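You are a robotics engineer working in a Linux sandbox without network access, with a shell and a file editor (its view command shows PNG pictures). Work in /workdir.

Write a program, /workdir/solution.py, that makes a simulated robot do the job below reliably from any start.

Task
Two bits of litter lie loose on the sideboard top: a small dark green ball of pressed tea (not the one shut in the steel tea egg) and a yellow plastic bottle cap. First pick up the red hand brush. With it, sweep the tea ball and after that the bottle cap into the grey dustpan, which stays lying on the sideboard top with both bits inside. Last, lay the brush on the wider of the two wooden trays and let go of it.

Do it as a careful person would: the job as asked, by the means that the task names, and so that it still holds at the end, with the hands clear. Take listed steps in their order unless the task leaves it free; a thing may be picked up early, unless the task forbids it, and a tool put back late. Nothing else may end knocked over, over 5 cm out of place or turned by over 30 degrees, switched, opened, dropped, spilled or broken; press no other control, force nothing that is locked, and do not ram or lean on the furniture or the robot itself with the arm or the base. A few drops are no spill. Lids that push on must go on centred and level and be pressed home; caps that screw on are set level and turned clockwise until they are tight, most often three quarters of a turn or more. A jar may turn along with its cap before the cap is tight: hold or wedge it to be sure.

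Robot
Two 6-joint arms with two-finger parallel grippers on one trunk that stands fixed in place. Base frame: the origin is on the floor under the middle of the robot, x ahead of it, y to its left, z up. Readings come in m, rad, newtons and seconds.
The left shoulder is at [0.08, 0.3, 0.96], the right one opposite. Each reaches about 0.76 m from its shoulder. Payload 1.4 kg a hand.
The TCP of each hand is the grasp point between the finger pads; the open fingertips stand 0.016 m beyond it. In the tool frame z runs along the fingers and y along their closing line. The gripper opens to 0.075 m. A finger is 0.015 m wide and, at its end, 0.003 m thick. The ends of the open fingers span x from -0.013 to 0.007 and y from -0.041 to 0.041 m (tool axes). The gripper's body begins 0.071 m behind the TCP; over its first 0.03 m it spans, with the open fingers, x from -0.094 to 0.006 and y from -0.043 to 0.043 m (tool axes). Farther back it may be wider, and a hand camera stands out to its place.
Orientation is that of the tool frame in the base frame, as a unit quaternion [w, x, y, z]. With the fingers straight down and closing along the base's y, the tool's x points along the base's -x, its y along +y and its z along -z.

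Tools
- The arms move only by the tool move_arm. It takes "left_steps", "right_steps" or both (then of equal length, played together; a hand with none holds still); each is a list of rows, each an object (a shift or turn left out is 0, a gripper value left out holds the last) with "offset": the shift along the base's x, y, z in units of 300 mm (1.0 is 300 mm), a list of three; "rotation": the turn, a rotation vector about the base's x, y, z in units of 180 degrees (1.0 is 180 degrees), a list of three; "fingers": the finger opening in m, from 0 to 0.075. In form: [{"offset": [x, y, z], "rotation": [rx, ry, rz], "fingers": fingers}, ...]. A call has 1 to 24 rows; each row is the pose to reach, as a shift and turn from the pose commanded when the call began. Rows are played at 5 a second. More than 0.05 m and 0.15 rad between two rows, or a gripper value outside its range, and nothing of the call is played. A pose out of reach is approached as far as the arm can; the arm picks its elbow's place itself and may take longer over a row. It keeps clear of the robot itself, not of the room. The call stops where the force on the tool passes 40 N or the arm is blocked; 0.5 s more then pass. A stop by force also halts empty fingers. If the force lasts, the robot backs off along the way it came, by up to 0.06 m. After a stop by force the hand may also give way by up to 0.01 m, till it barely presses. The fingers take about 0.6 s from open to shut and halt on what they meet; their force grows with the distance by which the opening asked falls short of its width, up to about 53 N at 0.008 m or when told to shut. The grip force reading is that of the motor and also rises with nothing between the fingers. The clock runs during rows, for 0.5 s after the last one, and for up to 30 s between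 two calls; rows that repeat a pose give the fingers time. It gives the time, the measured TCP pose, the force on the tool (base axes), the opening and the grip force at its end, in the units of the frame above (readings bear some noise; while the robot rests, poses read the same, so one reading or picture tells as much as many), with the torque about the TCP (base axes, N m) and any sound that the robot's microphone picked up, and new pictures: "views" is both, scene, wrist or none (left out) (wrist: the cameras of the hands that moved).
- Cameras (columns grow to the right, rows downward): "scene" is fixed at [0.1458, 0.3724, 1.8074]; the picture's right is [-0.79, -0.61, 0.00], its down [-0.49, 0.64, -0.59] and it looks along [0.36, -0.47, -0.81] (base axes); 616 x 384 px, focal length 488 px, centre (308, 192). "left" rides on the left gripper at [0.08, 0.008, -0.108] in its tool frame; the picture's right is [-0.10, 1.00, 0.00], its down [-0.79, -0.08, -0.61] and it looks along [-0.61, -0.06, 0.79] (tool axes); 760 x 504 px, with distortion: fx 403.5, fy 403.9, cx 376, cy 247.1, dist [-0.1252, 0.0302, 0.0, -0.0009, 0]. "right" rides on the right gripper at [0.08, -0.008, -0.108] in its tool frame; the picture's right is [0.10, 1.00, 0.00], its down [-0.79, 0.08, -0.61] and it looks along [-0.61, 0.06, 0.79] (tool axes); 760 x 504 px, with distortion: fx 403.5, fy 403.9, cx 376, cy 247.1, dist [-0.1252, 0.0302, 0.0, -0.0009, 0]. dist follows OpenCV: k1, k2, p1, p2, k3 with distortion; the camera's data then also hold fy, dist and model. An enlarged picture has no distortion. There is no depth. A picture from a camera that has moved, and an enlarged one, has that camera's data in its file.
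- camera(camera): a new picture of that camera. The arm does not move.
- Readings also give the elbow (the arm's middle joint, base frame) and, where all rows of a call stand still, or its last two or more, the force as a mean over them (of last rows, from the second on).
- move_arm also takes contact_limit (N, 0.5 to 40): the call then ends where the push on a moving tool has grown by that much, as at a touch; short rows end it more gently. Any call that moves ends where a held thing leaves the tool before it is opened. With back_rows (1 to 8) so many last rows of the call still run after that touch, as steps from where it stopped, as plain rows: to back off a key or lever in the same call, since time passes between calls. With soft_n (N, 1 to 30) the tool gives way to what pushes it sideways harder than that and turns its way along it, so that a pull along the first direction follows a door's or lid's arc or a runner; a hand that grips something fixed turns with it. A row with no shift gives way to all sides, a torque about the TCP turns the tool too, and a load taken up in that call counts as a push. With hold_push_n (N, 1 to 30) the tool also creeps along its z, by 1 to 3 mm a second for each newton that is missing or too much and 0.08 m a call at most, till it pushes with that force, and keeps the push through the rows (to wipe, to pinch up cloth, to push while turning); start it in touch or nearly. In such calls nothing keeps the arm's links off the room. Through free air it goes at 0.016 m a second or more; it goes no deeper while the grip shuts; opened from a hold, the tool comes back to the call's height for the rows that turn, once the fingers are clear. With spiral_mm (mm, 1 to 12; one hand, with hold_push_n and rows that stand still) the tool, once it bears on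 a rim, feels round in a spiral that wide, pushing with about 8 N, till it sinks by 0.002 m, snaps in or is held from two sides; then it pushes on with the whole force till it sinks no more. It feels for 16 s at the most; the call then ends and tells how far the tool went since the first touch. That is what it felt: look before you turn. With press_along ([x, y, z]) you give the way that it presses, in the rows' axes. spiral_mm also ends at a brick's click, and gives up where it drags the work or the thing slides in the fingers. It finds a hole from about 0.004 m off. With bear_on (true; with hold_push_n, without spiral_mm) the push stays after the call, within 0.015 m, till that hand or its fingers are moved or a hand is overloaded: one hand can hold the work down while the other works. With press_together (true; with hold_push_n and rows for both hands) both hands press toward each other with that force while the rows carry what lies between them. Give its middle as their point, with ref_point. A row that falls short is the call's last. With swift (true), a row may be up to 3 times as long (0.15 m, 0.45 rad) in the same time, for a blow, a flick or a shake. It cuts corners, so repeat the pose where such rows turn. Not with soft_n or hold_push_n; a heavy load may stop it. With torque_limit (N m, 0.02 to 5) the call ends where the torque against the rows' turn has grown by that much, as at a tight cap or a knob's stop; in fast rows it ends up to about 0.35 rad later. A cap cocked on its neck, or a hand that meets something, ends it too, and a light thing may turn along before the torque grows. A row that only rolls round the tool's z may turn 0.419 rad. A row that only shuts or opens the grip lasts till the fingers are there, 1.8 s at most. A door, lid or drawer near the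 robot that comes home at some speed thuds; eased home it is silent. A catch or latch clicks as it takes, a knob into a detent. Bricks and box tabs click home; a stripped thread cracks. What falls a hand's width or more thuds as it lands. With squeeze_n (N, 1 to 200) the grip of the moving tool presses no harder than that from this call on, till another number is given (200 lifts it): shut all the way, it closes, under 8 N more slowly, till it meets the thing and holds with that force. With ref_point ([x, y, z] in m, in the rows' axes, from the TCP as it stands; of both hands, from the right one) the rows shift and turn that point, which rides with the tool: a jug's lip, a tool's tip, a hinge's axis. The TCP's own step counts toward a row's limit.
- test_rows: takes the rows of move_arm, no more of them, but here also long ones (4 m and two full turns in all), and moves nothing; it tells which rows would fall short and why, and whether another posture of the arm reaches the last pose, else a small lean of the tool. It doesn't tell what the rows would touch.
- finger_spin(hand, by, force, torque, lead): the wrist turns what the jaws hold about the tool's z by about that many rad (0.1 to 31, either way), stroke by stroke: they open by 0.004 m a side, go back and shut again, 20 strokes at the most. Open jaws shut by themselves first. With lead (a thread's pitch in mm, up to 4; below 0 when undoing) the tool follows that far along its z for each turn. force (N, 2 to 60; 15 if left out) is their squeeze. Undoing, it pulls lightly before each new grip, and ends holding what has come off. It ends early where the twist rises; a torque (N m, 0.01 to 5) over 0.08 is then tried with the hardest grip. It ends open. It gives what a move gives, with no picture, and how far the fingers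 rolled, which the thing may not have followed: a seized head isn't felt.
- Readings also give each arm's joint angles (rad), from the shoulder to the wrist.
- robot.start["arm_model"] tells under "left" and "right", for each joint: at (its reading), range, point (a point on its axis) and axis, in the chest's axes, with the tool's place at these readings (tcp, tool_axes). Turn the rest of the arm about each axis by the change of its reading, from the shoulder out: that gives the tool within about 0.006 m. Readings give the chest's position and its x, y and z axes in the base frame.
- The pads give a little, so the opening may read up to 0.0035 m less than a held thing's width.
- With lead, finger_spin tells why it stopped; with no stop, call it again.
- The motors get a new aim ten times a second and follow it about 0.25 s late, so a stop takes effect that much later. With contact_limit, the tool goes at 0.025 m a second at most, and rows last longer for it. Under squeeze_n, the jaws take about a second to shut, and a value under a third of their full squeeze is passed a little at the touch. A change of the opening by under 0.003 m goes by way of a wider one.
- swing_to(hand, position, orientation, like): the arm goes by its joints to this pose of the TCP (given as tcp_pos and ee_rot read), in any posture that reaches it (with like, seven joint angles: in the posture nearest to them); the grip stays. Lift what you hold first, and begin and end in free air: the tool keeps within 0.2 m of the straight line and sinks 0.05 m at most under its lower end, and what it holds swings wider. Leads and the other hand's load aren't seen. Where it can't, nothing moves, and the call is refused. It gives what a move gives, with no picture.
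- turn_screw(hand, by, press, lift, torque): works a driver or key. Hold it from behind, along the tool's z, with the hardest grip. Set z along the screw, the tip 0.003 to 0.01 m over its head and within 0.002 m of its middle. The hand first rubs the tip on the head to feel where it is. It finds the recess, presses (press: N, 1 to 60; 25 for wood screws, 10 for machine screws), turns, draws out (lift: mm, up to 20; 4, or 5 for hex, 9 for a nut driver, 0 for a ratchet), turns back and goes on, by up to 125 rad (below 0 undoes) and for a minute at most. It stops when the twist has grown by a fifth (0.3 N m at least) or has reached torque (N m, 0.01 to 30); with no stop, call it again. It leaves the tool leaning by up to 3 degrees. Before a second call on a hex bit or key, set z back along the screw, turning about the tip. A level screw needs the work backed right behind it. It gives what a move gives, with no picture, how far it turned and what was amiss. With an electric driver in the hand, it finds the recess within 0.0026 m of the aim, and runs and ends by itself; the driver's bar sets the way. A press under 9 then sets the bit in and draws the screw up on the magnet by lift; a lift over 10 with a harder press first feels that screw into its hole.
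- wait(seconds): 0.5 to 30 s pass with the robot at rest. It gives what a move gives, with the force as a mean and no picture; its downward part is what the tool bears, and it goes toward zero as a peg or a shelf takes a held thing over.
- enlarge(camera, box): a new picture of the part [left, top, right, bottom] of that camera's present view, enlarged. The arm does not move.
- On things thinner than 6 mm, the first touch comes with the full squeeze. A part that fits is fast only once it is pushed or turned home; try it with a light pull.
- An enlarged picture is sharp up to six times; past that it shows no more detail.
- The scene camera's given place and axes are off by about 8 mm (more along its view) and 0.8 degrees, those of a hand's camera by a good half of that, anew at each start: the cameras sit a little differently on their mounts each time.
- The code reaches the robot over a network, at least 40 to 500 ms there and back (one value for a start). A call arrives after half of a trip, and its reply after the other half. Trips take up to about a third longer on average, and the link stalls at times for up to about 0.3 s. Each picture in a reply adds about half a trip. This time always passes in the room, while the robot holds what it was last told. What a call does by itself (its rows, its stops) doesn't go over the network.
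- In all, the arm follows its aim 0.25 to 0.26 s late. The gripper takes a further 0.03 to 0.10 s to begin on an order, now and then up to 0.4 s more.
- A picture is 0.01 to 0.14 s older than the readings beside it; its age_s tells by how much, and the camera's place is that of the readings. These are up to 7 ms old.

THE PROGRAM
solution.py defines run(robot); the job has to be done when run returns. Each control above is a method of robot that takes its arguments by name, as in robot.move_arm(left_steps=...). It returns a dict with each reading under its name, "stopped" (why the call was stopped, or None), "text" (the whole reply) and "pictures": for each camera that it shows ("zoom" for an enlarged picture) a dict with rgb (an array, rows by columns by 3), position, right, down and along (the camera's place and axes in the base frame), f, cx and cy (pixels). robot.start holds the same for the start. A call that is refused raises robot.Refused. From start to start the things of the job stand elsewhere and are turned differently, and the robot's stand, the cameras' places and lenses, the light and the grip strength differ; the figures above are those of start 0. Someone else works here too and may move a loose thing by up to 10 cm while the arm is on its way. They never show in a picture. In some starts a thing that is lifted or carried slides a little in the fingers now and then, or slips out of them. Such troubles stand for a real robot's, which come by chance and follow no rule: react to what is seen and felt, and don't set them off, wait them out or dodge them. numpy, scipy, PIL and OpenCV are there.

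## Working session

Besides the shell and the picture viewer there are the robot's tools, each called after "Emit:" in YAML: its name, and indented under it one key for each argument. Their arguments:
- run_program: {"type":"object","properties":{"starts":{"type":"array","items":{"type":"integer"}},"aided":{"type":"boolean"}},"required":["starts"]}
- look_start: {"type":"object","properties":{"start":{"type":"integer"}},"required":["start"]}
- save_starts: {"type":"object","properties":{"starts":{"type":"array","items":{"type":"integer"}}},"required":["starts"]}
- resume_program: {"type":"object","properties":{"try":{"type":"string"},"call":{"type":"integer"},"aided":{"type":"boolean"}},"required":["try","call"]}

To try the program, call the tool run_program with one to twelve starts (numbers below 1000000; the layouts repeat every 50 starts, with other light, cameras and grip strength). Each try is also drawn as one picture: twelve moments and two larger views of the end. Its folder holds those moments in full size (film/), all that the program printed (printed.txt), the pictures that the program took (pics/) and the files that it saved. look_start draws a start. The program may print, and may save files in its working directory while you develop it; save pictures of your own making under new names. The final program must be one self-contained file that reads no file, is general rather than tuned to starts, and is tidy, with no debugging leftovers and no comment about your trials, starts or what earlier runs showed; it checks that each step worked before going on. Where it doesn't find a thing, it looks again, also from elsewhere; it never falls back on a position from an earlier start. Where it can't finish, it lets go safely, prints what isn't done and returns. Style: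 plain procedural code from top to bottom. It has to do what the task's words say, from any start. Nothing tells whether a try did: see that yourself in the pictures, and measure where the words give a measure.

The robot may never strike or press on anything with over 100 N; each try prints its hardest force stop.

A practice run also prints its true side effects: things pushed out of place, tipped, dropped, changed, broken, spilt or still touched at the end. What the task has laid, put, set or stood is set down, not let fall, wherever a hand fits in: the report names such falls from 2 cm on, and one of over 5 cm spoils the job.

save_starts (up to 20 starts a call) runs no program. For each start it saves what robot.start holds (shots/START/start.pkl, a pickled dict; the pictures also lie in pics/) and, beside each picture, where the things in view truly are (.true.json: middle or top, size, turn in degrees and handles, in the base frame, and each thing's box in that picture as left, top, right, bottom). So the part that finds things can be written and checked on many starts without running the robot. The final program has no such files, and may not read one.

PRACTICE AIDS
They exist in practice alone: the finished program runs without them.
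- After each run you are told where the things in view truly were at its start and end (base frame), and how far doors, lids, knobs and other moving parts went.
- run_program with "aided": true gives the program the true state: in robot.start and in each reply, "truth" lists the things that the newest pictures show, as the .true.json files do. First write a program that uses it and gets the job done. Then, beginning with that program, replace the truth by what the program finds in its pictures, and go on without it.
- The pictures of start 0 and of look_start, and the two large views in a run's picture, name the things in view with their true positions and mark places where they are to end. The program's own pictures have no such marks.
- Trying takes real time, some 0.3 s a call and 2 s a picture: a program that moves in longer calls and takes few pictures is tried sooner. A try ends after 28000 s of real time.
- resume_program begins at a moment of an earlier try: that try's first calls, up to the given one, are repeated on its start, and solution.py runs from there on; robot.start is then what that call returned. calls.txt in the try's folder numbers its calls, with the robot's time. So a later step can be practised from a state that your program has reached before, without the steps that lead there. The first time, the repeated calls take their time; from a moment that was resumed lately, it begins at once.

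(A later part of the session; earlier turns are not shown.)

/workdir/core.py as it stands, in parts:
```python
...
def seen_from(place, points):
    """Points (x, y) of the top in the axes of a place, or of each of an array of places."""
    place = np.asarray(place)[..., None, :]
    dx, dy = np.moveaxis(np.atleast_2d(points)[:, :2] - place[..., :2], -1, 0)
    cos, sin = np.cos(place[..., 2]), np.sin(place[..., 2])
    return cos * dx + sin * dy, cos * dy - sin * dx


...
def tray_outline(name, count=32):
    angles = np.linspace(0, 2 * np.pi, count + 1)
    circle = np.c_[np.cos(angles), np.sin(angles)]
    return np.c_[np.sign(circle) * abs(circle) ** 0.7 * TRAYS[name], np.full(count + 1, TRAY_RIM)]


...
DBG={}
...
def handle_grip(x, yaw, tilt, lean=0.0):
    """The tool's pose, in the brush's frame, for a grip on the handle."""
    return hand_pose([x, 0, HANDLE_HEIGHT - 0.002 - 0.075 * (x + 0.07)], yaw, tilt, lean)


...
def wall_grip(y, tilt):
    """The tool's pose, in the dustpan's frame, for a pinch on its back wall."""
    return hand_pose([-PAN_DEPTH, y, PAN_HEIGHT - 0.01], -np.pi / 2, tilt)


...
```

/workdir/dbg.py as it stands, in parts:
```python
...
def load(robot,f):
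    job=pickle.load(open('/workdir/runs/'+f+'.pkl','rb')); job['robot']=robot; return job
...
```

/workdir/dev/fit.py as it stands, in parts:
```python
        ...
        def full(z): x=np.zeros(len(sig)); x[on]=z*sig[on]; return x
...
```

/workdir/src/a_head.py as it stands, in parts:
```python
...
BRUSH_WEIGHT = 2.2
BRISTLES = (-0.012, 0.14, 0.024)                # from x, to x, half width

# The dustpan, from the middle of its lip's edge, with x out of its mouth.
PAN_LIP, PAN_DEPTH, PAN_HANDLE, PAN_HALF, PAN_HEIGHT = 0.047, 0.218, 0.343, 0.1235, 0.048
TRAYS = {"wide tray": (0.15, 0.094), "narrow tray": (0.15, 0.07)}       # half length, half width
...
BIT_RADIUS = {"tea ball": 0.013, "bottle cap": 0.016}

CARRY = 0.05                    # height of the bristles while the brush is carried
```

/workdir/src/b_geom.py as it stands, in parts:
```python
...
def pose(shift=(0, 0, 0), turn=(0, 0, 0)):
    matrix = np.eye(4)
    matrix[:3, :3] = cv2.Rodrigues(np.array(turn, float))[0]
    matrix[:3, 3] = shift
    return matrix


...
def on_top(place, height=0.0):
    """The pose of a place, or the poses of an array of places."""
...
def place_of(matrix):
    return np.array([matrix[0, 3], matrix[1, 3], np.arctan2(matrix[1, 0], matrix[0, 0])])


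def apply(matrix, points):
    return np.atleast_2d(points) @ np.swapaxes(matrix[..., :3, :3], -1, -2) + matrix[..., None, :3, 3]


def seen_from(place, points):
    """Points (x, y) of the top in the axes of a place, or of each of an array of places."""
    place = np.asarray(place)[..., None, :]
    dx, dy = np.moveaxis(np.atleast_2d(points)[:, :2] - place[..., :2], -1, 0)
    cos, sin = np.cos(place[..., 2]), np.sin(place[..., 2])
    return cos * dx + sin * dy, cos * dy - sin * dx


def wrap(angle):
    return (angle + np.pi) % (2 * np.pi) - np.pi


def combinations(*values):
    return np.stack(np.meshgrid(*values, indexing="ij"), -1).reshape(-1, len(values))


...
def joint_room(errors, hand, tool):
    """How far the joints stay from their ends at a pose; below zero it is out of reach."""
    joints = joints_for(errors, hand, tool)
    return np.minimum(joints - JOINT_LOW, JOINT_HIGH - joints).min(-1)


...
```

```bash
cd /workdir; cat src/d_motion.py src/e_survey.py src/g_brush.py src/h_pan.py; cat dbg.py exp.py solution.py
```

```text
# ---------------------------------------------------------------- moving

def joints_now(job, hand):
    return arm_joints(hand, read_pose(job["reply"], hand))


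def tool_now(job, hand):
    joints = joints_now(job, hand)
    return true_tool(job["errors"], hand, joints + sag(hand, joints))


def joints_wanted(job, hand, tool):
    joints = joints_for(job["errors"], hand, tool)
    return within_limits(joints - sag(hand, joints))


def take_stock(job, hand):
    """Make the commanded pose a known one, by commanding the pose that the arm has."""
    joints = within_limits(joints_now(job, hand))
    tool = arm_frames(hand, joints)[-1]
    quaternion = np.roll(Rotation.from_matrix(tool[:3, :3]).as_quat(), 1)
    try:
        job["reply"] = job["robot"].swing_to(hand=hand, position=tool[:3, 3].tolist(), orientation=quaternion.tolist())
    except job["robot"].Refused as refusal:
        print("Going on from the readings:", refusal)
    job["command"][hand], job["aim"][hand] = joints, tool_now(job, hand)


def play(job, hand, commands, fingers=None, **options):
    """Command a series of joint angles."""
    fine = [job["command"][hand]]
    for command in map(within_limits, commands):
        change = np.linalg.inv(arm_frames(hand, fine[-1])[-1]) @ arm_frames(hand, command)[-1]
        count = int(max(np.linalg.norm(change[:3, 3]) / 0.04, np.linalg.norm(turn_of(change)) / 0.12))
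        fine += list(np.linspace(fine[-1], command, count + 2)[1:])
    for first in range(1, len(fine), 24):
        start = arm_frames(hand, job["command"][hand])[-1]
        rows = []
        for command in fine[first:first + 24]:
            tool = arm_frames(hand, command)[-1]
            rows.append({"offset": ((tool[:3, 3] - start[:3, 3]) / 0.3).tolist(),
                         "rotation": (turn_of(tool @ np.linalg.inv(start)) / np.pi).tolist()})
        if fingers is not None:
            rows[0]["fingers"] = fingers
        reply = job["robot"].move_arm(**{hand + "_steps": rows}, **options)
        job["reply"], job["command"][hand] = reply, command
        if reply["stopped"] or "out of reach" in reply["text"]:
            take_stock(job, hand)
            raise Interrupted(reply["stopped"] or "a pose was out of reach")


def follow(job, hand, tools, fingers=None, trim=0.0):
    """Take the tool through true poses, leading the soft joints by their friction and their loads."""
    before, lag, commands = joints_wanted(job, hand, job["aim"][hand]), job["lag"][hand], []
    for tool in tools:
        joints = joints_wanted(job, hand, tool)
        lag = np.clip(lag + 4 * (joints - before), -FRICTION_LAG, FRICTION_LAG)
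        load = sum(torques(arm_frames(hand, joints), point, force) for point, force in job["efforts"][hand])
        commands.append(joints + lag + load / STIFFNESS + trim)
        before = joints
    job["aim"][hand], job["lag"][hand] = tools[-1], lag
    play(job, hand, commands, fingers)


def between(start, end, step):
    """Poses along the straight way from start to end, turning by yaw, lean and tilt."""
    ends = []
    for tool in (start, end):
        yaw, lean, pitch = Rotation.from_matrix(tool[:3, :3]).as_euler("ZXY")
        ends.append(np.r_[tool[:3, 3], yaw, wrap(np.pi - pitch), lean])
    way = ends[1] - ends[0]
    count = int(max(np.linalg.norm(way[:3]), 0.3 * np.linalg.norm(way[3:])) / step)
    return [hand_pose(values[:3], *values[3:]) for values in np.linspace(*ends, count + 2)[1:]]


def glide(job, hand, tool, step=0.03, fingers=None):
    follow(job, hand, between(job["aim"][hand], tool, step), fingers)


def rest(job, hand, rows=2, fingers=None, **options):
    play(job, hand, [job["command"][hand]] * rows, fingers, **options)


def settle(job, hand):
    """Nudge the joints until their readings show the free tool at its aim."""
    wanted = joints_wanted(job, hand, job["aim"][hand])
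    for _ in range(3):
        joints = joints_now(job, hand)
        miss = np.linalg.inv(arm_frames(hand, wanted)[-1]) @ arm_frames(hand, joints)[-1]
        if np.linalg.norm(miss[:3, 3]) < 0.003 and np.linalg.norm(turn_of(miss)) < 0.015:
            return
        play(job, hand, [job["command"][hand] + wanted - joints] * 2)


def raised(tool, height):
    return pose([0, 0, height]) @ tool


def creep(job, hand, tools):
    """Go through poses one by one, making up at each for what the joints missed at the last."""
    trim = np.zeros(6)
    for tool in tools:
        trim += 0.7 * (joints_wanted(job, hand, job["aim"][hand]) - joints_now(job, hand))
        trim = np.clip(trim, -3 / STIFFNESS, 3 / STIFFNESS)
        follow(job, hand, [tool], trim=trim)


# ---------------------------------------------------------------- looking

def photo(job, name, centre=None, radius=None):
    """A new view; the scene camera's can be enlarged to a circle on the top."""
    if centre is None:
        picture = job["robot"].camera(camera=name)["pictures"][name]
    else:
        angles = np.arange(12) * np.pi / 6
        ring = np.c_[centre[0] + radius * np.cos(angles), centre[1] + radius * np.sin(angles), [TOP, TOP + 0.06] * 6]
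        size = np.array(job["scene"]["rgb"].shape[1::-1])
        pixels = np.clip(project(job["scene"], job["scene"]["camera"], ring), 0, size)
        span = size * max(1 / 6, np.max(np.ptp(pixels, axis=0) / size))
        corner = np.clip((pixels.min(0) + pixels.max(0) - span) / 2, 0, size - span)
        box = np.r_[corner, corner + span].round().astype(int).tolist()
        picture = job["robot"].enlarge(camera=name, box=box)["pictures"]["zoom"]
    view = make_view(job["reply"], name, picture)
    view["camera"] = true_camera(job["errors"], view)
    if "teal" in job:
        add_colours(view, job["teal"][name])
    return view


def park(job, hand):
    aim = job["aim"][hand]
    glide(job, hand, raised(aim, max(0, TOP + 0.14 - aim[2, 3])))
    glide(job, hand, hand_pose([0.2, 0.53 * SIDE[hand], TOP + 0.15], 0.95 * SIDE[hand]))


def calibrate(job):
    """Match the hands' pictures of the top to the scene camera's. Returns all the views taken."""
    for hand in SIDE:
        park(job, hand)
        take_stock(job, hand)
    job["scene"] = photo(job, "scene")
    views = [job["scene"]] + [photo(job, "scene", *circle) for circle in SCENE_CIRCLES]
    grid = top_grid(0.001)
    mosaic = np.zeros(grid.shape[:2], np.float32)
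    for view in views:
        pattern = leaf_pattern(view, grid)
        mosaic = np.where(np.isnan(pattern), mosaic, pattern)
    matches = []
    for hand in ("right", "left"):
        for x, y, height, *angles in LOOKOUTS[hand]:
            glide(job, hand, hand_pose([x, y, TOP + height], *angles))
            rest(job, hand, 1)
            views.append(photo(job, hand))
            match = register(views[-1], grid, mosaic)
            if match:
                matches.append((views[-1], *match))
        park(job, hand)
    job["errors"] = fit_errors(job["errors"], job["scene"], matches)
    for view in views:
        view["camera"] = true_camera(job["errors"], view)
    job["teal"] = {name: teal_of([view for view in views if view["name"] == name]) for name in ("scene", *SIDE)}
    for view in views:
        add_colours(view, job["teal"][view["name"]])
    for hand in SIDE:
        job["aim"][hand] = tool_now(job, hand)
    return views[1:]


def new_job(robot):
    job = {"robot": robot, "reply": robot.start, "errors": np.zeros(len(ERRORS)),
           "lag": {hand: np.zeros(6) for hand in SIDE}, "efforts": {hand: [] for hand in SIDE}}
    job["command"] = {hand: joints_now(job, hand) for hand in SIDE}
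    job["aim"] = {hand: tool_now(job, hand) for hand in SIDE}
    return job


# ---------------------------------------------------------------- taking the brush and setting it down

def handle_grip(x, yaw, tilt, lean=0.0):
    """The tool's pose, in the brush's frame, for a grip on the handle."""
    return hand_pose([x, 0, HANDLE_HEIGHT - 0.002 - 0.075 * (x + 0.07)], yaw, tilt, lean)


def bear_brush(job, push=(0, 0, 0)):
    """Have the left arm allow for the brush's weight and for a push of its bristles."""
    middle, bristles = apply(np.linalg.inv(job["grip"]), [[0.02, 0, 0.05], [0.064, 0, 0]])
    job["efforts"]["left"] = [(middle, [0, 0, BRUSH_WEIGHT]), (bristles, push)]


def brush_in_hand(job):
    return tool_now(job, "left") @ np.linalg.inv(job["grip"])


def move_brush(job, place, height, step=0.025):
    glide(job, "left", on_top(place, height) @ job["grip"], step)


def grasp_brush(job, brush, grip):
    """Close on the handle; False if a look from just above shows that the brush is no longer there."""
    glide(job, "left", raised(brush @ grip, 0.09), fingers=0.075)
    glide(job, "left", raised(brush @ grip, 0.05), 0.015)
    seen = find_brush([photo(job, "left"), photo(job, "scene", brush[:2, 3], 0.25)])
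    if seen is None or np.abs(apply(seen, [[-0.1, 0, 0], [0.1, 0, 0]]) - apply(brush, [[-0.1, 0, 0], [0.1, 0, 0]])).max() > 0.025:
        return False
    glide(job, "left", seen @ grip, 0.008, fingers=0.06)
    settle(job, "left")
    rest(job, "left", 5, fingers=0.0)
    job["grip"] = grip
    bear_brush(job)
    move_brush(job, place_of(seen), CARRY, 0.01)
    return True


def check_grip(job):
    """See how the brush sits in the fingers now."""
    brush = brush_in_hand(job)
    views = [photo(job, "left"), photo(job, "right"), photo(job, "scene", brush[:2, 3], 0.22)]
    brush, agreeing = fit_brush(views, brush, np.array([0.008, 0.003, 0.005, 0.01, 0.1, 0.02]), job["grip"][0, 3])
    job["grip"] = np.linalg.inv(brush) @ tool_now(job, "left")
    return agreeing


# ---------------------------------------------------------------- steadying the dustpan

def wall_grip(y, tilt):
    """The tool's pose, in the dustpan's frame, for a pinch on its back wall."""
    return hand_pose([-PAN_DEPTH, y, PAN_HEIGHT - 0.01], -np.pi / 2, tilt)


def press_pan(job, force):
    middle = apply(np.linalg.inv(job["pinch"]), [-PAN_DEPTH / 2, 0, 0])
    job["efforts"]["right"] = [(middle, [0, 0, -force])]
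    follow(job, "right", [job["aim"]["right"]] * 2)


def pinch_pan(job, pan, pinch):
    glide(job, "right", on_top(pan, 0.1) @ pinch, fingers=0.045)
    glide(job, "right", on_top(pan, 0.04) @ pinch, 0.015)
    glide(job, "right", on_top(pan) @ pinch, 0.008)
    settle(job, "right")
    rest(job, "right", 5, fingers=0.0)
    job["pinch"] = pinch


def slide_pan(job, pan):
    glide(job, "right", on_top(pan) @ job["pinch"], 0.01)
    settle(job, "right")
import sys,pickle; sys.path.insert(0,'/workdir')
import core
from core import *
np.set_printoptions(suppress=True,precision=0,linewidth=200)
NM={'tea ball':'pressed tea nugget','bottle cap':'lid','brush':'hand brush','dustpan':'dustpan','wide tray':'wide wooden tray'}
def truth(T,name):
    t=T[NM[name]]; p=np.r_[t['centre'][:2],np.radians(t['yaw'])]
    if name=='dustpan': p[:2]+=0.1715*np.array([np.cos(p[2]),np.sin(p[2])])
    return p
def save(job,name):
    pickle.dump({k:v for k,v in job.items() if k!='robot'},open(name+'.pkl','wb'))
def load(robot,f):
    job=pickle.load(open('/workdir/runs/'+f+'.pkl','rb')); job['robot']=robot; return job
def rep(job,tag,hand='left',at=None,rad=0.2):
    r=job['robot']; got=[]
    class R:
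        def camera(s,**k): got.append(r.camera(**k)); return got[-1]
        def enlarge(s,**k): got.append(r.enlarge(**k)); return got[-1]
    v=photo({**{k:job[k] for k in('scene','reply','errors')},'robot':R()},'scene',at,rad); cv2.imwrite('z_%s.png'%tag,v['rgb'][...,::-1])
    T=job.setdefault('T',{}); T.update({t['name']:t for t in got[0]['truth']})
    P=truth(T,'dustpan'); s='%-7s'%tag
    for n in('brush','bottle cap','tea ball'):
        t=T[NM[n]]; x,y=seen_from(P,t['centre']); s+=' %s %d %d f%d y%d t%d |'%(n[-3:],x[0]*1e3,y[0]*1e3,round(t['foot_top_z'][0]*1e3-850),t['yaw'],t['tilt'])
    t=T['dustpan']; s+=' pan %.3f %.3f y%d t%d f%d/%d'%(*P[:2],t['yaw'],t['tilt'],*[round(z*1e3-850) for z in t['foot_top_z']])
    print(s,'dq',(joints_now(job,hand)-joints_wanted(job,hand,job['aim'][hand]))*1e3,'w%.1f'%(job['reply'][hand+'_width']*1e3))
    return T
from dbg import *
def trial(robot,f,roll=0,press=1.5,s=0.064,stops=(0.065,),step=0.006,h=0,pitch=0):
    job=load(robot,f+'/j3'); P=place_of(tool_now(job,'right')@np.linalg.inv(job['pinch']))
    job['grip']=handle_grip(-0.075,0,0.65); check_grip(job)
    x,y=seen_from(P,job['cap']); x,y=x[0],y[0]
    def at(depth,z=0,r=roll): return on_top(P,z+abs(np.sin(r))*0.02)@pose([-depth,y,0],[0,0,-np.pi/2])@pose(turn=[r,0,0])@pose(turn=[0,pitch,0])@pose([-s,0,0])@job['grip']
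    bear_brush(job); c=apply(on_top(P),[-.02,y,0])[0]
    glide(job,'left',at(-x-0.06,CARRY)); glide(job,'left',at(-x-0.06,h),0.008)
    bear_brush(job,[0,0,-press]); follow(job,'left',[job['aim']['left']]*2)
    for k,d in enumerate(stops):
        d=np.atleast_1d(d); glide(job,'left',at(d[0],*(d[1:] if len(d)>1 else [h])),step); rep(job,'%d_%d'%(k,d[0]*1e3),at=c,rad=.09 if k<len(stops)-1 else .2)
    return job

def pop():
    import fcntl
    with open('/workdir/queue.txt','r+') as f:
        fcntl.flock(f,fcntl.LOCK_EX); L=f.read().strip().split('\n'); f.seek(0); f.truncate(); f.write('\n'.join(L[1:]))
    print(L[0]); return eval('dict(%s)'%L[0])
def truthnow(job,at=None):
    r=job['robot']; T=job['T']
    for cam in ('right','scene','left'):
        t={t['name']:t for t in r.camera(camera=cam)['truth']}; T.update(t)
        if 'lid' in t and 'dustpan' in t: break
    else: print('unseen')
    x,y=seen_from(truth(T,'dustpan'),T['lid']['centre']); return x[0],y[0],T['lid']['tilt']

def series(robot,f,sets,s=0.07):
    job=load(robot,f+'/j3'); job['grip']=handle_grip(-0.075,0,0.65); check_grip(job)
    x,y,t=truthnow(job)
    def at(depth,z=0,r=0): return on_top(P,z+abs(np.sin(r))*0.008)@pose([-depth,np.clip(y,-.03,.03),0],[0,0,-np.pi/2])@pose(turn=[r,0,0])@pose([-s,0,0])@job['grip']
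    def up(): bear_brush(job); glide(job,'left',raised(job['aim']['left'],.06))
    for k,S in enumerate(sets):
        roll,step,way,trace=[S.get(k,d) for k,d in(('roll',0),('step',.008),('way',0),('trace',0))]
        P=place_of(tool_now(job,'right')@np.linalg.inv(job['pinch']))
        glide(job,'left',at(-x-0.05,.06,roll),.04); glide(job,'left',at(-x-0.05,0,roll),0.012)
        bear_brush(job,[0,0,-.7]); glide(job,'left',at(-0.045,0,roll),.012); out=''
        poses=[job['aim']['left']]
        for i,(d,z) in enumerate(way): poses+=between(poses[-1],at(d/1e3,z/1e3,roll),step)
        def gen():
            nonlocal out,y1
            for i,p in enumerate(poses[1:]):
                yield p
                if trace or i==len(poses)-2:
                    dq=(joints_now(job,'left')-job['command']['left'])*1e3
                    x,y1,t=truthnow(job); B=job['T']['hand brush']
                    out+=' | c%d t%d b%d f%d q%d'%(x*1e3,t,seen_from(truth(job['T'],'dustpan'),B['centre'])[0][0]*1e3,B['foot_top_z'][0]*1e3-850,dq[4])
        y1=y
        if S.get('tip'):
            A=job['aim']['right']; job['efforts']['right']=[(apply(np.linalg.inv(job['pinch']),[0,0,0]),[0,0,-5])]
            glide(job,'right',A@np.linalg.inv(job['pinch'])@pose(turn=[0,S['tip'],0])@job['pinch'],.005)
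        creep(job,'left',gen())
        if S.get('tip'): out+=' pan%d'%(job['T']['dustpan']['foot_top_z'][1]*1e3-850); glide(job,'left',at(-.05,0,roll),.012); job['aim']['right']=A; press_pan(job,3)
        print(str({k:v for k,v in S.items() if k!='way'}).replace(' ','').replace("'",''),out,end=''); y=y1
        up(); x,y,t=truthnow(job); print(' then %d,%d t%d'%(x*1e3,y*1e3,t))
        if x<-0.115 or abs(y)>.09 or k==len(sets)-1: break
        d=min(max(-x,0)+.05,.15); glide(job,'left',at(d,.06)); glide(job,'left',at(d,.004),.012); bear_brush(job,[0,0,-1]); glide(job,'left',at(-.03),.012); glide(job,'left',at(-.015),.012); up()
        x,y,t=truthnow(job)
        if x<0.01 or abs(y)>.09: print('lost',x,y,t); break
import sys; sys.path.insert(0,'/workdir')
from exp import *
W=[(-26,0),(-8,15),(5,19),(20,16),(45,8)]
def run(robot): series(robot,'016_start133',[dict(way=[(-20,0)],tip=.05),dict(way=W,trace=1),dict(way=W,trace=1),dict(way=W,trace=1,roll=-.2)]+[dict(way=W,roll=r) for r in (0,-.2,.15)*3])
```

View /workdir/start0/pics/000_scene.png

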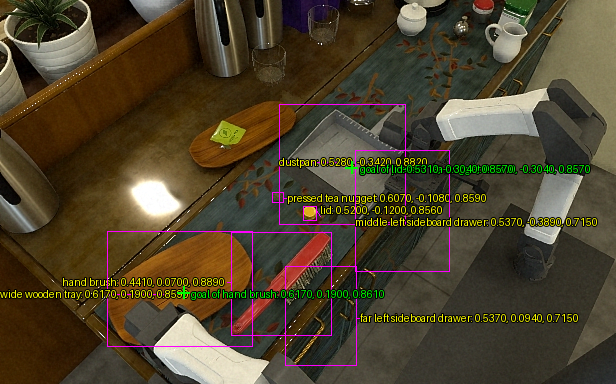

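```bash
cd /workdir; cat dev/data.py dev/t2.py dev/build.sh; ls shots | tr '\n' ' '; ls runs | tr '\n' ' '; cat runs/024*/printed.txt; cat shots/0/pics/*scene.true.json | head -c 2500
```

```text
import sys; sys.path.insert(0,'/workdir')
import pickle,glob
def load(only=None):
    for d,(sv,hv,e,T) in pickle.load(open('/workdir/dev/cal.pkl','rb')).items():
        n=int(d.split('start')[1])
        if not only or n in only: yield n,sv[:4]+[hv[k] for k in (0,1,2,6,4,3,8,11,12,16,15,10,14)],e,T
    for f in sorted(glob.glob('/workdir/runs/01[3467]_start*/log.pkl')):
        n=int(f.split('start')[1].split('/')[0])
        if not only or n in only:
            v,e,T=pickle.load(open(f,'rb'))[:3]; yield n,v,e,T
import sys,time; sys.path.insert(0,'/workdir/dev')
from data import *
from core import *
import core
np.set_printoptions(suppress=True,precision=0,linewidth=200)
NM={'tea ball':'pressed tea nugget','bottle cap':'lid','brush':'hand brush','dustpan':'dustpan','wide tray':'wide wooden tray','narrow tray':'narrow wooden tray'}
def truth(T,name):
    if name=='narrow tray': c=T['lid']['centre']; return np.array([c[0]+.282,c[1]-.087,np.radians(-105)])
    t=T[NM[name]]; p=np.r_[t['centre'][:2],np.radians(t['yaw'])]
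    if name=='dustpan': p[:2]+=0.1715*np.array([np.cos(p[2]),np.sin(p[2])])
    return p
def prep(V):
    for nm in('scene','left','right'):
        teal=teal_of([v for v in V if v['name']==nm])
        for v in V:
            if v['name']==nm: add_colours(v,teal)
if __name__=='__main__':
  for n,V,e,T in load():
    prep(V); out=[]
    for name in ('tea ball','bottle cap'):
        tr=truth(T,name); g=top_grid(0.002, 0.011, y=(-0.55, 0.3)); far=np.hypot(g[...,0]-tr[0],g[...,1]-tr[1])>0.035
        s=[];f=[]
        for v in V[1:]:
            find_bit([v],name); s.append(DBG['t'][~far].max()*100); f.append(DBG['t'][far].max()*100)
        p=find_bit(V[1:],name)
        print(n,name[:3],np.array(s).astype(int),'false',int(max(f)),np.argmax(f),'all',int(DBG['s']*100),int(DBG['t'][far].max()*100),(p-tr)[:2]*1e3)
cd /workdir; cat src/*.py > core.py
0 1 10 11 12 13 14 15 16 17 18 19 2 20 21 22 23 24 25 26 27 28 29 3 30 31 32 33 34 35 4 6 7 8 9 003_start0 004_start0 005_start0 006_start4 007_start4 008_start4 009_start4 010_start122 010_start18 010_start4 010_start51 010_start56 011_start122 011_start18 011_start4 011_start51 012_start121 012_start126 013_start126 014_start102 014_start107 014_start108 014_start114 014_start117 014_start121 014_start129 014_start133 014_start134 014_start135 015_start126 016_start133 016_start4 017_start4 018_start4 019_start4 020_start4 021_start4 022_start4 023_start133 024_start133 {tip:0.05}  | c13 t0 b29 f-1 q33 pan75 then 15,21 t0
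{trace:1}  | c15 t0 b39 f0 q2 | c15 t0 b36 f0 q7 | c15 t0 b32 f0 q19 | c15 t0 b27 f0 q31 | c13 t12 b21 f5 q44 | c6 t43 b7 f12 q48 | c-57 t174 b-14 f5 q0 | c-57 t174 b-12 f9 q-22 | c-56 t174 b-17 f16 q-20 | c-56 t174 b-21 f13 q-25 | c-56 t174 b-27 f12 q-27 | c-61 t180 b-33 f11 q-27 | c-67 t180 b-40 f9 q-24 | c-73 t180 b-45 f7 q-21 then -73,28 t180
lost -0.007634208372732672 4.8315308142166894e-05 80
{"time_s": 0.0, "things": [{"name": "hand brush", "centre": [0.441, 0.07, 0.889], "size": [0.284, 0.036, 0.078], "yaw": -91.0, "tilt": 0, "foot_top_z": [0.85, 0.928], "handles": [[0.443, 0.154, 0.913]], "box": [231, 232, 331, 335]}, {"name": "pressed tea nugget", "centre": [0.607, -0.108, 0.859], "size": [0.026, 0.026, 0.018], "yaw": -28.0, "tilt": 0, "foot_top_z": [0.85, 0.867], "box": [272, 192, 283, 202]}, {"name": "dustpan", "centre": [0.528, -0.342, 0.882], "size": [0.343, 0.245, 0.064], "yaw": 85.0, "tilt": 0, "foot_top_z": [0.85, 0.914], "handles": [[0.519, -0.46, 0.899]], "box": [279, 104, 405, 224]}, {"name": "lid", "centre": [0.52, -0.12, 0.856], "size": [0.032, 0.032, 0.013], "yaw": -90.0, "tilt": 0, "foot_top_z": [0.85, 0.863], "box": [303, 206, 316, 220]}, {"name": "wide wooden tray", "centre": [0.617, 0.19, 0.859], "size": [0.3, 0.188, 0.018], "yaw": -108.0, "tilt": 0, "foot_top_z": [0.85, 0.868], "box": [107, 231, 252, 346]}, {"name": "middle left sideboard drawer", "centre": [0.537, -0.389, 0.715], "handles": [[0.356, -0.389, 0.735]], "moves": "slides", "axis": [-1.0, 0.0, 0.0], "now": 0.0, "shut_open": [0.0, 0.32], "box": [355, 150, 449, 271]}, {"name": "far left sideboard drawer", "centre": [0.537, 0.094, 0.715], "handles": [[0.356, 0.094, 0.735]], "moves": "slides", "axis": [-1.0, 0.0, 0.0], "now": 0.0, "shut_open": [0.0, 0.32], "box": [285, 266, 356, 365]}]}
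```

```bash
cd /workdir; cat > dev/lay.py <<'E'
import sys,json,glob; sys.path.insert(0,'/workdir')
from core import *
NM={'tea ball':'pressed tea nugget','bottle cap':'lid','brush':'hand brush','dustpan':'dustpan','wide tray':'wide wooden tray'}
def layouts():
    for n in range(36):
        T={}
        for f in glob.glob('/workdir/shots/%d/pics/*.true.json'%n):
            T.update({t['name']:t for t in json.load(open(f))['things']})
        if not all(v in T for v in NM.values()):
            if T: print('#',n,'lacks',[k for k,v in NM.items() if v not in T])
            continue
        L={}
        for k,v in NM.items():
            t=T[v]; p=np.r_[t['centre'][:2],np.radians(t['yaw'])]
            if k=='dustpan': p[:2]+=0.1715*np.array([np.cos(p[2]),np.sin(p[2])])
            L[k]=p
        c=L['bottle cap']; L['narrow tray']=np.array([c[0]+.282,c[1]-.087,np.radians(-105)])
        yield n,L,c[0]-0.15
if __name__=='__main__':
    for n,L,e in layouts():
        f=lambda p:'%4d %4d %4d'%(p[0]*1e3,p[1]*1e3,np.degrees(p[2]))
        g=lambda k:'%4d %4d'%tuple(np.ravel(seen_from(L['dustpan'],L[k]))*1e3)
        print('%2d'%n,'br',f(L['brush']),'| pan',f(L['dustpan']),'| tray',f(L['wide tray']),'| cap',f(L['bottle cap'])[:9],'(',g('bottle cap'),') tea',f(L['tea ball'])[:9],'(',g('tea ball'),')')
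E
python3 dev/lay.py
```

```text
 0 br  441   70  -91 | pan  542 -171   85 | tray  617  190 -108 | cap  520 -120 (   48   27 ) tea  607 -108 (   68  -58 )
 1 br  488  214  -90 | pan  524 -148   91 | tray  718  208   90 | cap  520  -70 (   78    2 ) tea  483   21 (  170   38 )
 2 br  451  312 -104 | pan  590  -86   90 | tray  702  248 -180 | cap  520  -20 (   66   69 ) tea  542   61 (  147   47 )
 3 br  479   97  -58 | pan  604 -179   89 | tray  704  238  101 | cap  570  -70 (  108   36 ) tea  643  -78 (  102  -36 )
 4 br  410  305  -73 | pan  590  -86   90 | tray  705  292  -98 | cap  520  -20 (   66   69 ) tea  664   56 (  142  -74 )
 6 br  474  158   94 | pan  590 -136   90 | tray  741  221  -55 | cap  520  -70 (   66   69 ) tea  603   -7 (  129  -13 )
 7 br  473  187   67 | pan  606 -126   77 | tray  746  247 -170 | cap  570  -20 (   95   59 ) tea  694    0 (  143  -56 )
 8 br  388  140  -85 | pan  590  -86   90 | tray  593  307    8 | cap  520  -20 (   66   69 ) tea  662   -6 (   80  -72 )
 9 br  407  158  100 | pan  590 -136   90 | tray  744  197  -76 | cap  520  -70 (   66   69 ) tea  567  -81 (   55   23 )
10 br  456  161   75 | pan  544 -202   99 | tray  710  185 -101 | cap  570  -70 (  126  -46 ) tea  609 -132 (   59  -75 )
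11 br  455  230  -85 | pan  495 -127   89 | tray  643  228   92 | cap  520  -70 (   57  -22 ) tea  637  -25 (  104 -139 )
12 br  428  287 -106 | pan  590 -136   90 | tray  685  217  -42 | cap  520  -70 (   66   69 ) tea  645  -49 (   87  -55 )
13 br  462   81   89 | pan  590 -186   90 | tray  745  180   65 | cap  520 -120 (   66   69 ) tea  582  -47 (  139    8 )
14 br  454  205  124 | pan  665 -316   -3 | tray  700  290 -110 | cap  520  -70 ( -157  239 ) tea  637   -1 (  -44  314 )
15 br  396  181   81 | pan  590 -136   90 | tray  721  234  -45 | cap  520  -70 (   66   69 ) tea  468    2 (  138  121 )
16 br  482  144  -92 | pan  640 -186   90 | tray  768  216   -2 | cap  570 -120 (   66   70 ) tea  516  -38 (  148  124 )
17 br  459  141   79 | pan  599 -167   92 | tray  726  274   69 | cap  570  -70 (   98   25 ) tea  668   13 (  178  -75 )
18 br  407  219  -77 | pan  590  -86   90 | tray  705  277   23 | cap  520  -20 (   66   69 ) tea  461   12 (   98  128 )
19 br  488  299  -82 | pan  640 -136   90 | tray  739  283  -91 | cap  570  -70 (   66   70 ) tea  703   -3 (  133  -62 )
20 br  426  168  -78 | pan  486 -146   93 | tray  676  244  147 | cap  520  -70 (   74  -37 ) tea  468  -91 (   56   15 )
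21 br  346  -16   96 | pan  540 -136   90 | tray  612  203 -152 | cap  470  -70 (   66   70 ) tea  617  -75 (   61  -76 )
22 br  410  255  -92 | pan  606 -272    0 | tray  625  283   88 | cap  470  -70 ( -136  202 ) tea  408  -54 ( -198  218 )
23 br  490  287  -93 | pan  590 -136   90 | tray  672  252  106 | cap  520  -70 (   66   69 ) tea  558   29 (  165   31 )
24 br  411  240  -85 | pan  590 -136   90 | tray  663  196 -132 | cap  520  -70 (   66   69 ) tea  583  -71 (   65    7 )
25 br  401  193   77 | pan  590  -86   90 | tray  681  257    2 | cap  520  -20 (   66   69 ) tea  555   54 (  140   34 )
26 br  504  307  -87 | pan  690 -136   90 | tray  777  272  102 | cap  620  -70 (   66   69 ) tea  645   -1 (  135   44 )
27 br  405  157   97 | pan  540 -136   90 | tray  645  134    3 | cap  470  -70 (   66   70 ) tea  418  -13 (  123  122 )
28 br  423   92   80 | pan  504 -192   90 | tray  722  237  123 | cap  520  -70 (  122  -16 ) tea  613  -25 (  167 -108 )
29 br  451  306  -80 | pan  672 -245    3 | tray  700  340 -138 | cap  520  -20 ( -140  232 ) tea  640  -23 (  -20  223 )
30 br  462  205   75 | pan  483 -154   91 | tray  649  194   90 | cap  520  -70 (   83  -38 ) tea  494    1 (  155  -13 )
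31 br  424   21   78 | pan  590 -136   90 | tray  670  254   52 | cap  520  -70 (   66   69 ) tea  650  -25 (  111  -60 )
32 br  471  246  -77 | pan  505 -170   91 | tray  710  208  -21 | cap  570  -70 (   99  -66 ) tea  636   -2 (  166 -133 )
33 br  492  211  -83 | pan  640  -86   90 | tray  716  183 -172 | cap  570  -20 (   66   70 ) tea  674    5 (   91  -34 )
34 br  450  262 -126 | pan  590 -136   90 | tray  727  196 -125 | cap  520  -70 (   66   69 ) tea  519    2 (  138   70 )
35 br  449  191  -89 | pan  564 -236   95 | tray  739  237 -129 | cap  570 -120 (  115  -16 ) tea  584  -11 (  222  -39 )
```

```bash
cd /workdir; python3 - <<'E'
import re
s=open('src/a_head.py').read()
s=s.replace('''BRISTLES = (-0.012, 0.14, 0.024)                # from x, to x, half width
''','''BRISTLES = np.linspace([-0.006, 0, 0], [0.134, 0, 0], 9)
SWEEP_GRIP = (-0.075, 0.0, 0.65)                # x on the handle, yaw and tilt of the hand
''')
s=s.replace('''CARRY = 0.05                    # height of the bristles while the brush is carried
''','''# What each thing covers of the top, as rounded boxes (x from, x to, y from, y to, radius).
FOOTPRINTS = {"tea ball": [(0, 0, 0, 0, BIT_RADIUS["tea ball"])], "bottle cap": [(0, 0, 0, 0, BIT_RADIUS["bottle cap"])],
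              "wide tray": [(-0.056, 0.056, 0, 0, 0.095)], "narrow tray": [(-0.08, 0.08, 0, 0, 0.072)],
              "dustpan": [(-PAN_DEPTH, 0, -PAN_HALF, PAN_HALF, 0), (-PAN_HANDLE, -PAN_DEPTH, 0, 0, 0.013)],
              "walls": [(-PAN_DEPTH, 0, y, y, 0) for y in (PAN_HALF, -PAN_HALF)]}

CARRY = 0.045                   # height of the bristles while the brush is carried
PUSH_GAP = 0.022                # from the brush's axis to the middle of the bit that it pushes
RUN_UP = 0.025                  # the brush comes down this far before it meets a bit
INSIDE = 0.068                  # a bit whose middle is this far past the lip's edge is in the dustpan

# The bristles' height by how far they are past the lip's edge. The cap's rim catches on that edge,
# so for the cap they rise as they push, which rolls it over the edge.
LIP_WAYS = {"tea ball": ([-0.01, 0.045, 0.09], [0, 0.007, 0.005]),
            "bottle cap": ([-0.026, -0.008, 0.005, 0.02, 0.045, 0.09], [0, 0.015, 0.019, 0.016, 0.008, 0.005])}
''')
open('src/a_head.py','w').write(s)
s=open('src/b_geom.py').read()
s=s.replace("np.atleast_2d(points)[:, :2] - place","np.atleast_2d(points)[..., :2] - place")
open('src/b_geom.py','w').write(s)
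E
cat > src/f_plan.py <<'E'


# ---------------------------------------------------------------- planning

def search(cost, *ranges):
    """The lowest cost, and the values for it, within ranges (low, high); cost takes rows of values."""
    low, high = np.array(ranges, float).T
    random = np.random.default_rng(0)
    trials = random.uniform(low, high, (3000, len(low)))
    for spread in (0.2, 0.14, 0.1, 0.07, 0.05, 0.03, 0.02, 0.01, 0):
        costs = cost(trials)
        best = trials[np.argsort(costs)[:25]]
        trials = np.r_[best, np.repeat(best, 30, 0) + random.normal(0, spread, (750, len(low))) * (high - low)]
        trials = np.clip(trials, low, high)
    return costs.min(), best[0]


def lack(value, wanted, least):
    """A cost that is 0 where a value is as great as wanted and 10 where it has fallen to the least."""
    return 10 * np.maximum(0, (wanted - value) / (wanted - least)) ** 2


def clearance(name, place, points):
    """For each set of points, how near it comes to a thing's footprint."""
    x, y = seen_from(place, points)
    return np.min([np.hypot(x - np.clip(x, x0, x1), y - np.clip(y, y0, y1)).min(-1) - radius
                   for x0, x1, y0, y1, radius in FOOTPRINTS[name]], 0)


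def reach_cost(job, hand, tools):
    """The cost of nearing the joints' ends, for each series of tool poses."""
    return lack(joint_room(job["errors"], hand, tools).min(-1), 0.15, -0.05)


def in_pan(job, name, depth=INSIDE):
    (x,), (y,) = seen_from(job["places"]["dustpan"], job["places"][name])
    return depth < -x < PAN_DEPTH and abs(y) < PAN_HALF


def stroke_place(x, y, heading, contact, travel):
    """The brush's place when it has pushed a bit from (x, y) so far along a heading, touching it at x = contact."""
    cos, sin = np.cos(heading), np.sin(heading)
    return np.stack(np.broadcast_arrays(x + (travel - PUSH_GAP) * cos + contact * sin,
                                        y + (travel - PUSH_GAP) * sin - contact * cos, heading + np.pi / 2), -1)


def stroke_cost(job, name, strokes):
    """The cost of strokes (x, y, heading, contact, length), and the points that their bristles pass."""
    x, y, heading, contact, length = strokes.T
    brushes = on_top(stroke_place(x, y, heading, contact, np.linspace(-RUN_UP, length, 10))).swapaxes(0, 1)
    bristles = apply(brushes, BRISTLES).reshape(len(strokes), -1, 3)
    cost = reach_cost(job, "left", brushes[:, ::3] @ job["grip"]) + 3 * length
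    cost += lack(np.minimum(contact - BRISTLES[0, 0], BRISTLES[-1, 0] - contact), 0.045, 0.005)
    cost += lack(x + length * np.cos(heading) - job["front edge"], 0.06, 0.025)
    for other, place in job["places"].items():
        if other in TRAYS:
            cost += lack(clearance(other, place, bristles), 0.022, 0.004)
        elif other in BIT_RADIUS and other != name and not in_pan(job, other, PAN_LIP):
            cost += lack(clearance(other, place, bristles), 0.032, 0.014)
    return cost, bristles


def pan_way(start, ends, count):
    """The dustpan's poses on its way to each end, turning about the middle of its floor."""
    middles = [place_of(on_top(place) @ pose([-PAN_DEPTH / 2, 0, 0])) for place in (start, ends)]
    return on_top(np.linspace(*middles, count, axis=-2)) @ pose([PAN_DEPTH / 2, 0, 0])


def slide_cost(job, pans):
    """The cost of sliding the dustpan to each of these places."""
    now, home = job["places"]["dustpan"], job["pan home"]
    ways = pan_way(now, pans, 7)[:, 1:]
    rim = combinations(np.linspace(-PAN_DEPTH, 0, 5), [-PAN_HALF, PAN_HALF], [0])
    rims = apply(ways, rim).reshape(len(pans), -1, 3)
    at_home = apply(on_top(home), rim)
    shift = np.linalg.norm(apply(ways[:, -1] - on_top(home), [-PAN_HANDLE / 2, 0, 0])[:, 0], axis=1)
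    cost = reach_cost(job, "right", ways @ job["pinch"]) + 20 * shift + 2 * abs(wrap(pans[:, 2] - home[2]))
    cost += lack(rims[..., 0].min(1) - min(at_home[:, 0].min(), job["front edge"]), 0, -0.05)
    cost += lack(max(at_home[:, 0].max(), job["front edge"] + 0.35) - rims[..., 0].max(1), 0, -0.03)
    for name, place in job["places"].items():
        if name in TRAYS:
            wanted = min(0.015, clearance(name, place, apply(on_top(now), rim)))
            cost += lack(clearance(name, place, rims), wanted, wanted - 0.02)
        elif name in BIT_RADIUS and not in_pan(job, name, PAN_LIP):
            wanted = min(0.045, clearance("dustpan", now, place))
            cost += lack(clearance("dustpan", place_of(ways), place).min(1), wanted, wanted - 0.025)
            cost += lack(seen_from(pans, place)[0][:, 0], 0.03, -0.03)
    return cost


def plan_stroke(job, name):
    """Where to have the dustpan, and the next stroke on a bit: one straight in, or one to where such a one can begin."""
    bit, now = job["places"][name], job["places"]["dustpan"]

    def strokes_of(values):
        pans, (heading, contact, length, skew, last_contact, depth) = values[:, :3], values[:, 3:].T
        between = bit[:2] + np.c_[length * np.cos(heading), length * np.sin(heading)]
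        rest_of_way = (seen_from(pans, between[:, None])[0][:, 0] + depth) / np.cos(skew)
        return (np.c_[np.tile(bit[:2], (len(values), 1)), heading, contact, length],
                np.c_[between, pans[:, 2] - np.pi + skew, last_contact, np.maximum(rest_of_way, 0)])

    def cost(values):
        pans, (first, last) = values[:, :3], strokes_of(values)
        total, bristles = stroke_cost(job, name, last)
        x, y = seen_from(pans, bristles[:, -len(BRISTLES):])
        total += lack(np.minimum(clearance("walls", pans, bristles), PAN_HALF - abs(y).max(1)), 0.028, 0.01)
        total += lack(x.min(1), -0.11, -0.14) + lack(values[:, 8], 0.11, INSIDE) + (values[:, 6] / SKEW[name]) ** 2
        if first[:, 4].any():
            more, bristles = stroke_cost(job, name, first)
            total += 2 + more + lack(clearance("walls", pans, bristles), 0.028, 0.01)
            total += lack(seen_from(pans, last[:, None, :2])[0][:, 0], 0.04, 0.015)
        return total + (0.5 + slide_cost(job, pans) if (pans != now).any() else 0)

    pan_ranges = [np.c_[now, now], [(bit[0] - 0.18, bit[0] + 0.15), (bit[1] - 0.25, bit[1]), (0.7, 1.8)]]
    first_ranges = [[(0, 0)] * 3, [(-3.0, 0.2), (0.01, 0.12), (0.03, 0.2)]]
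    last_ranges = [(-SKEW[name], SKEW[name]), (0.01, 0.12), (INSIDE + 0.012, 0.11)]
    total, values = min((search(cost, *pan, *first, *last_ranges) for pan in pan_ranges for first in first_ranges),
                        key=lambda plan: plan[0])
    first, last = strokes_of(values[None])
    DBG['plan']=(total,values,first[0],last[0])
    return values[:3], first[0] if first[0, 4] else last[0]
E
python3 - <<'E'
s=open('/workdir/src/b_geom.py').read()
s=s.replace("return np.array([matrix[0, 3], matrix[1, 3], np.arctan2(matrix[1, 0], matrix[0, 0])])","return np.stack([matrix[..., 0, 3], matrix[..., 1, 3], np.arctan2(matrix[..., 1, 0], matrix[..., 0, 0])], -1)")
open('/workdir/src/b_geom.py','w').write(s)
s=open('/workdir/src/a_head.py').read()
s=s.replace("\n# The bristles' height by","SKEW = {\"tea ball\": 0.45, \"bottle cap\": 0.08}   # how far from square a stroke may cross the lip\n\n# The bristles' height by")
open('/workdir/src/a_head.py','w').write(s)
E
cat > dev/p1.py <<'E'
import sys,time; sys.path.insert(0,'/workdir/dev')
from lay import *
np.set_printoptions(suppress=True,precision=0,linewidth=200)
S=520
def px(p): p=np.atleast_2d(p); return np.c_[(0.42-p[:,1])*S*.62,(0.9-p[:,0])*S*.62].astype(np.int32)
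def pan(im,P,c): cv2.polylines(im,[px(apply(on_top(P),[[0,PAN_HALF,0],[-PAN_DEPTH,PAN_HALF,0],[-PAN_DEPTH,0,0],[-PAN_HANDLE,0,0],[-PAN_DEPTH,0,0],[-PAN_DEPTH,-PAN_HALF,0],[0,-PAN_HALF,0]]))],True,c)
def base(n,L,e):
    im=np.full((195,325,3),255,np.uint8); cv2.putText(im,str(n),(295,20),0,.6,(0,0,0),1)
    for t in TRAYS: cv2.polylines(im,[px(apply(on_top(L[t]),tray_outline(t)))],True,(0,100,160))
    cv2.polylines(im,[px([[e,.42],[e,-.6]])],False,(0,0,0)); pan(im,L['dustpan'],(150,150,150))
    for b,c in(('tea ball',(0,140,0)),('bottle cap',(0,170,255))): cv2.circle(im,tuple(map(int,px(L[b])[0])),5,c,-1)
    return im
def sheet(ims,f):
    while len(ims)%4: ims.append(ims[0]*0)
    cv2.imwrite(f,np.vstack([np.hstack(ims[i:i+4]) for i in range(0,len(ims),4)]))
if __name__=='__main__':
  ims=[]; only=list(map(int,sys.argv[1:]))
  for n,L,e in layouts():
    if only and n not in only: continue
    im=base(n,L,e); t=time.time()
    job={'errors':np.zeros(42),'places':dict(L),'front edge':e,'pan home':L['dustpan'],'grip':handle_grip(*SWEEP_GRIP),'pinch':wall_grip(0.06,0.4) if L['dustpan'][2]>1 else wall_grip(-0.06,0.2)}
    out='%2d'%n
    for name,c in(('tea ball',(0,140,0)),('bottle cap',(0,170,255))):
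        P,st=plan_stroke(job,name); tot,v,a,b=DBG['plan']
        sh=np.linalg.norm(apply(on_top(P)-on_top(L['dustpan']),[-.1715,0,0]))
        out+=' | %5.1f pan %3d %3d first %3d s %3d %3d skew %3d depth %3d'%(tot,sh*1e3,np.degrees(P[2]),a[4]*1e3,a[3]*1e3,b[3]*1e3,np.degrees(v[6]),v[8]*1e3)
        pan(im,P,c)
        for s in (a,b):
            if s[4]:
                A,B=[apply(on_top(stroke_place(*s[:4],tr)),BRISTLES[[0,-1]]) for tr in(-RUN_UP,s[4])]
                cv2.polylines(im,[px(np.r_[A,B[::-1]])],True,(200,0,0) if name[0]=='t' else (0,0,220))
        job['places']['dustpan']=P; job['places'][name]=np.r_[b[0]+b[4]*np.cos(b[2]),b[1]+b[4]*np.sin(b[2]),0]
    print(out,'%.0fs'%(time.time()-t)); ims.append(im)
  sheet(ims,'/workdir/dev/a.png')
E
sh dev/build.sh; python3 dev/p1.py
```

```text
 0 |   9.2 pan  40  61 first  48 s  26  24 skew -16 depth  99 |   3.3 pan  35  69 first   0 s   0  35 skew  -1 depth 101 2s
 1 |  23.7 pan  85  90 first  42 s  86  97 skew  -1 depth  85 |   4.2 pan  85  90 first   0 s   0 105 skew  -4 depth  98 2s
 2 |  27.6 pan 112  86 first   0 s   0  76 skew  -9 depth 108 |   1.8 pan  36  87 first   0 s   0  39 skew   0 depth 108 2s
 3 |  10.9 pan  53  67 first   0 s   0  22 skew -15 depth 102 |   3.2 pan  77  72 first   0 s   0  37 skew  -1 depth 107 2s
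 4 |   1.9 pan   5  85 first   0 s   0  56 skew -15 depth 109 |   1.9 pan  37  86 first   0 s   0  39 skew   0 depth 107 2s
 6 |   6.7 pan  64  64 first  72 s  33  30 skew  -6 depth 109 |   3.0 pan  72  76 first   0 s   0  37 skew   0 depth 106 3s
 7 |   3.1 pan  40  66 first   0 s   0  52 skew  -4 depth 105 |   1.6 pan  20  76 first   0 s   0  38 skew   0 depth 108 3s
 8 |   1.6 pan   2  86 first   0 s   0  75 skew -15 depth 110 |   1.9 pan  37  86 first   0 s   0  39 skew   0 depth 107 3s
 9 |  16.7 pan  30  75 first   0 s   0  10 skew -12 depth 107 |   2.9 pan  68  77 first   0 s   0  36 skew   0 depth 107 3s
10 |   8.3 pan  37  66 first   0 s   0  25 skew -17 depth  95 |   3.7 pan  85  74 first   0 s   0  47 skew  -1 depth 107 3s
11 |   4.6 pan  14  65 first  71 s  43  54 skew  -7 depth 108 |   1.5 pan   9  81 first   0 s   0  79 skew   0 depth 108 3s
12 |   3.6 pan  22  80 first   0 s   0  53 skew -16 depth 102 |   2.9 pan  68  77 first   0 s   0  37 skew   0 depth 106 3s
13 |  30.4 pan 101  52 first  85 s  14  10 skew  -3 depth 100 |   4.5 pan  97  71 first   0 s   0  40 skew  -2 depth 102 3s
14 |   5.8 pan  15  51 first 118 s  47  45 skew   0 depth 105 |   4.0 pan   4  73 first   0 s   0  38 skew   0 depth 107 3s
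15 |  23.1 pan 148  90 first  41 s  96  91 skew   0 depth  88 |   5.7 pan 148  90 first   0 s   0 111 skew  -4 depth  98 3s
16 |  30.5 pan 160  90 first   0 s   0 101 skew -10 depth  86 |  18.1 pan 121  69 first   0 s   0  58 skew  -2 depth 105 3s
17 |  13.9 pan  55  63 first  98 s  23  21 skew -11 depth 104 |   3.2 pan  74  74 first   0 s   0  49 skew   0 depth 107 3s
18 |  15.3 pan 101  93 first 113 s 119  27 skew -20 depth  94 |   1.9 pan  37  86 first   0 s   0  39 skew   0 depth 107 3s
19 |  10.8 pan  69  65 first 103 s  77  31 skew -12 depth 106 |   3.6 pan  91  74 first   0 s   0  48 skew   0 depth 103 3s
20 |  16.6 pan  42  87 first  60 s 119  53 skew -18 depth  89 |   2.3 pan   5  73 first   0 s   0  39 skew   0 depth 108 3s
21 |   1.8 pan   3  86 first   0 s   0  85 skew -17 depth 109 |   2.5 pan  55  81 first   0 s   0  36 skew   0 depth 107 3s
22 |  20.6 pan  82  83 first  94 s 115  24 skew -15 depth 104 |   4.4 pan  19  71 first   0 s   0  42 skew   0 depth 109 3s
23 |  29.2 pan  74  90 first   0 s   0  65 skew -15 depth 109 |   3.0 pan  72  76 first   0 s   0  37 skew   0 depth 106 3s
24 |   9.5 pan  32  74 first   0 s   0  11 skew -12 depth 105 |   2.8 pan  69  77 first   0 s   0  38 skew   0 depth 109 3s
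25 |  16.6 pan   0  90 first  91 s  10  17 skew -17 depth  96 |   1.9 pan  37  86 first   0 s   0  39 skew   0 depth 107 3s
26 |  39.1 pan 130  89 first   0 s   0  67 skew -24 depth  97 |   8.5 pan 110  71 first   0 s   0  50 skew  -2 depth 105 3s
27 |  23.8 pan 142  91 first  50 s 100  90 skew  -1 depth  94 |   4.2 pan 142  91 first   0 s   0 107 skew  -4 depth 106 3s
28 |   5.1 pan  19  62 first  74 s  36  34 skew  -9 depth 107 |   2.7 pan  61  76 first   0 s   0  51 skew   0 depth 108 3s
29 |   3.5 pan  18  52 first   0 s   0  57 skew  11 depth 109 |   3.5 pan   0  72 first   0 s   0  37 skew   0 depth 108 3s
30 |  19.1 pan  67  90 first  50 s 104  99 skew   0 depth 101 |   5.9 pan  67  90 first   0 s   0 113 skew  -4 depth 106 3s
31 |   3.3 pan  18  82 first   0 s   0  47 skew -19 depth 101 |   2.9 pan  70  77 first   0 s   0  41 skew   0 depth 107 2s
32 |  23.9 pan  42  70 first  49 s  40  10 skew -18 depth  94 |   2.3 pan  24  69 first   0 s   0  55 skew   0 depth 108 2s
33 |   4.4 pan  17  81 first   0 s   0  32 skew -17 depth 102 |   2.4 pan  54  82 first   0 s   0  41 skew   0 depth 107 2s
34 |  32.1 pan 100  92 first   0 s   0  51 skew -19 depth  99 |   2.9 pan  68  78 first   0 s   0  38 skew  -1 depth 106 2s
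35 |  33.5 pan  89  89 first   0 s   0  60 skew -22 depth 102 |   8.5 pan  90  65 first   0 s   0  38 skew  -2 depth  96 3s
```

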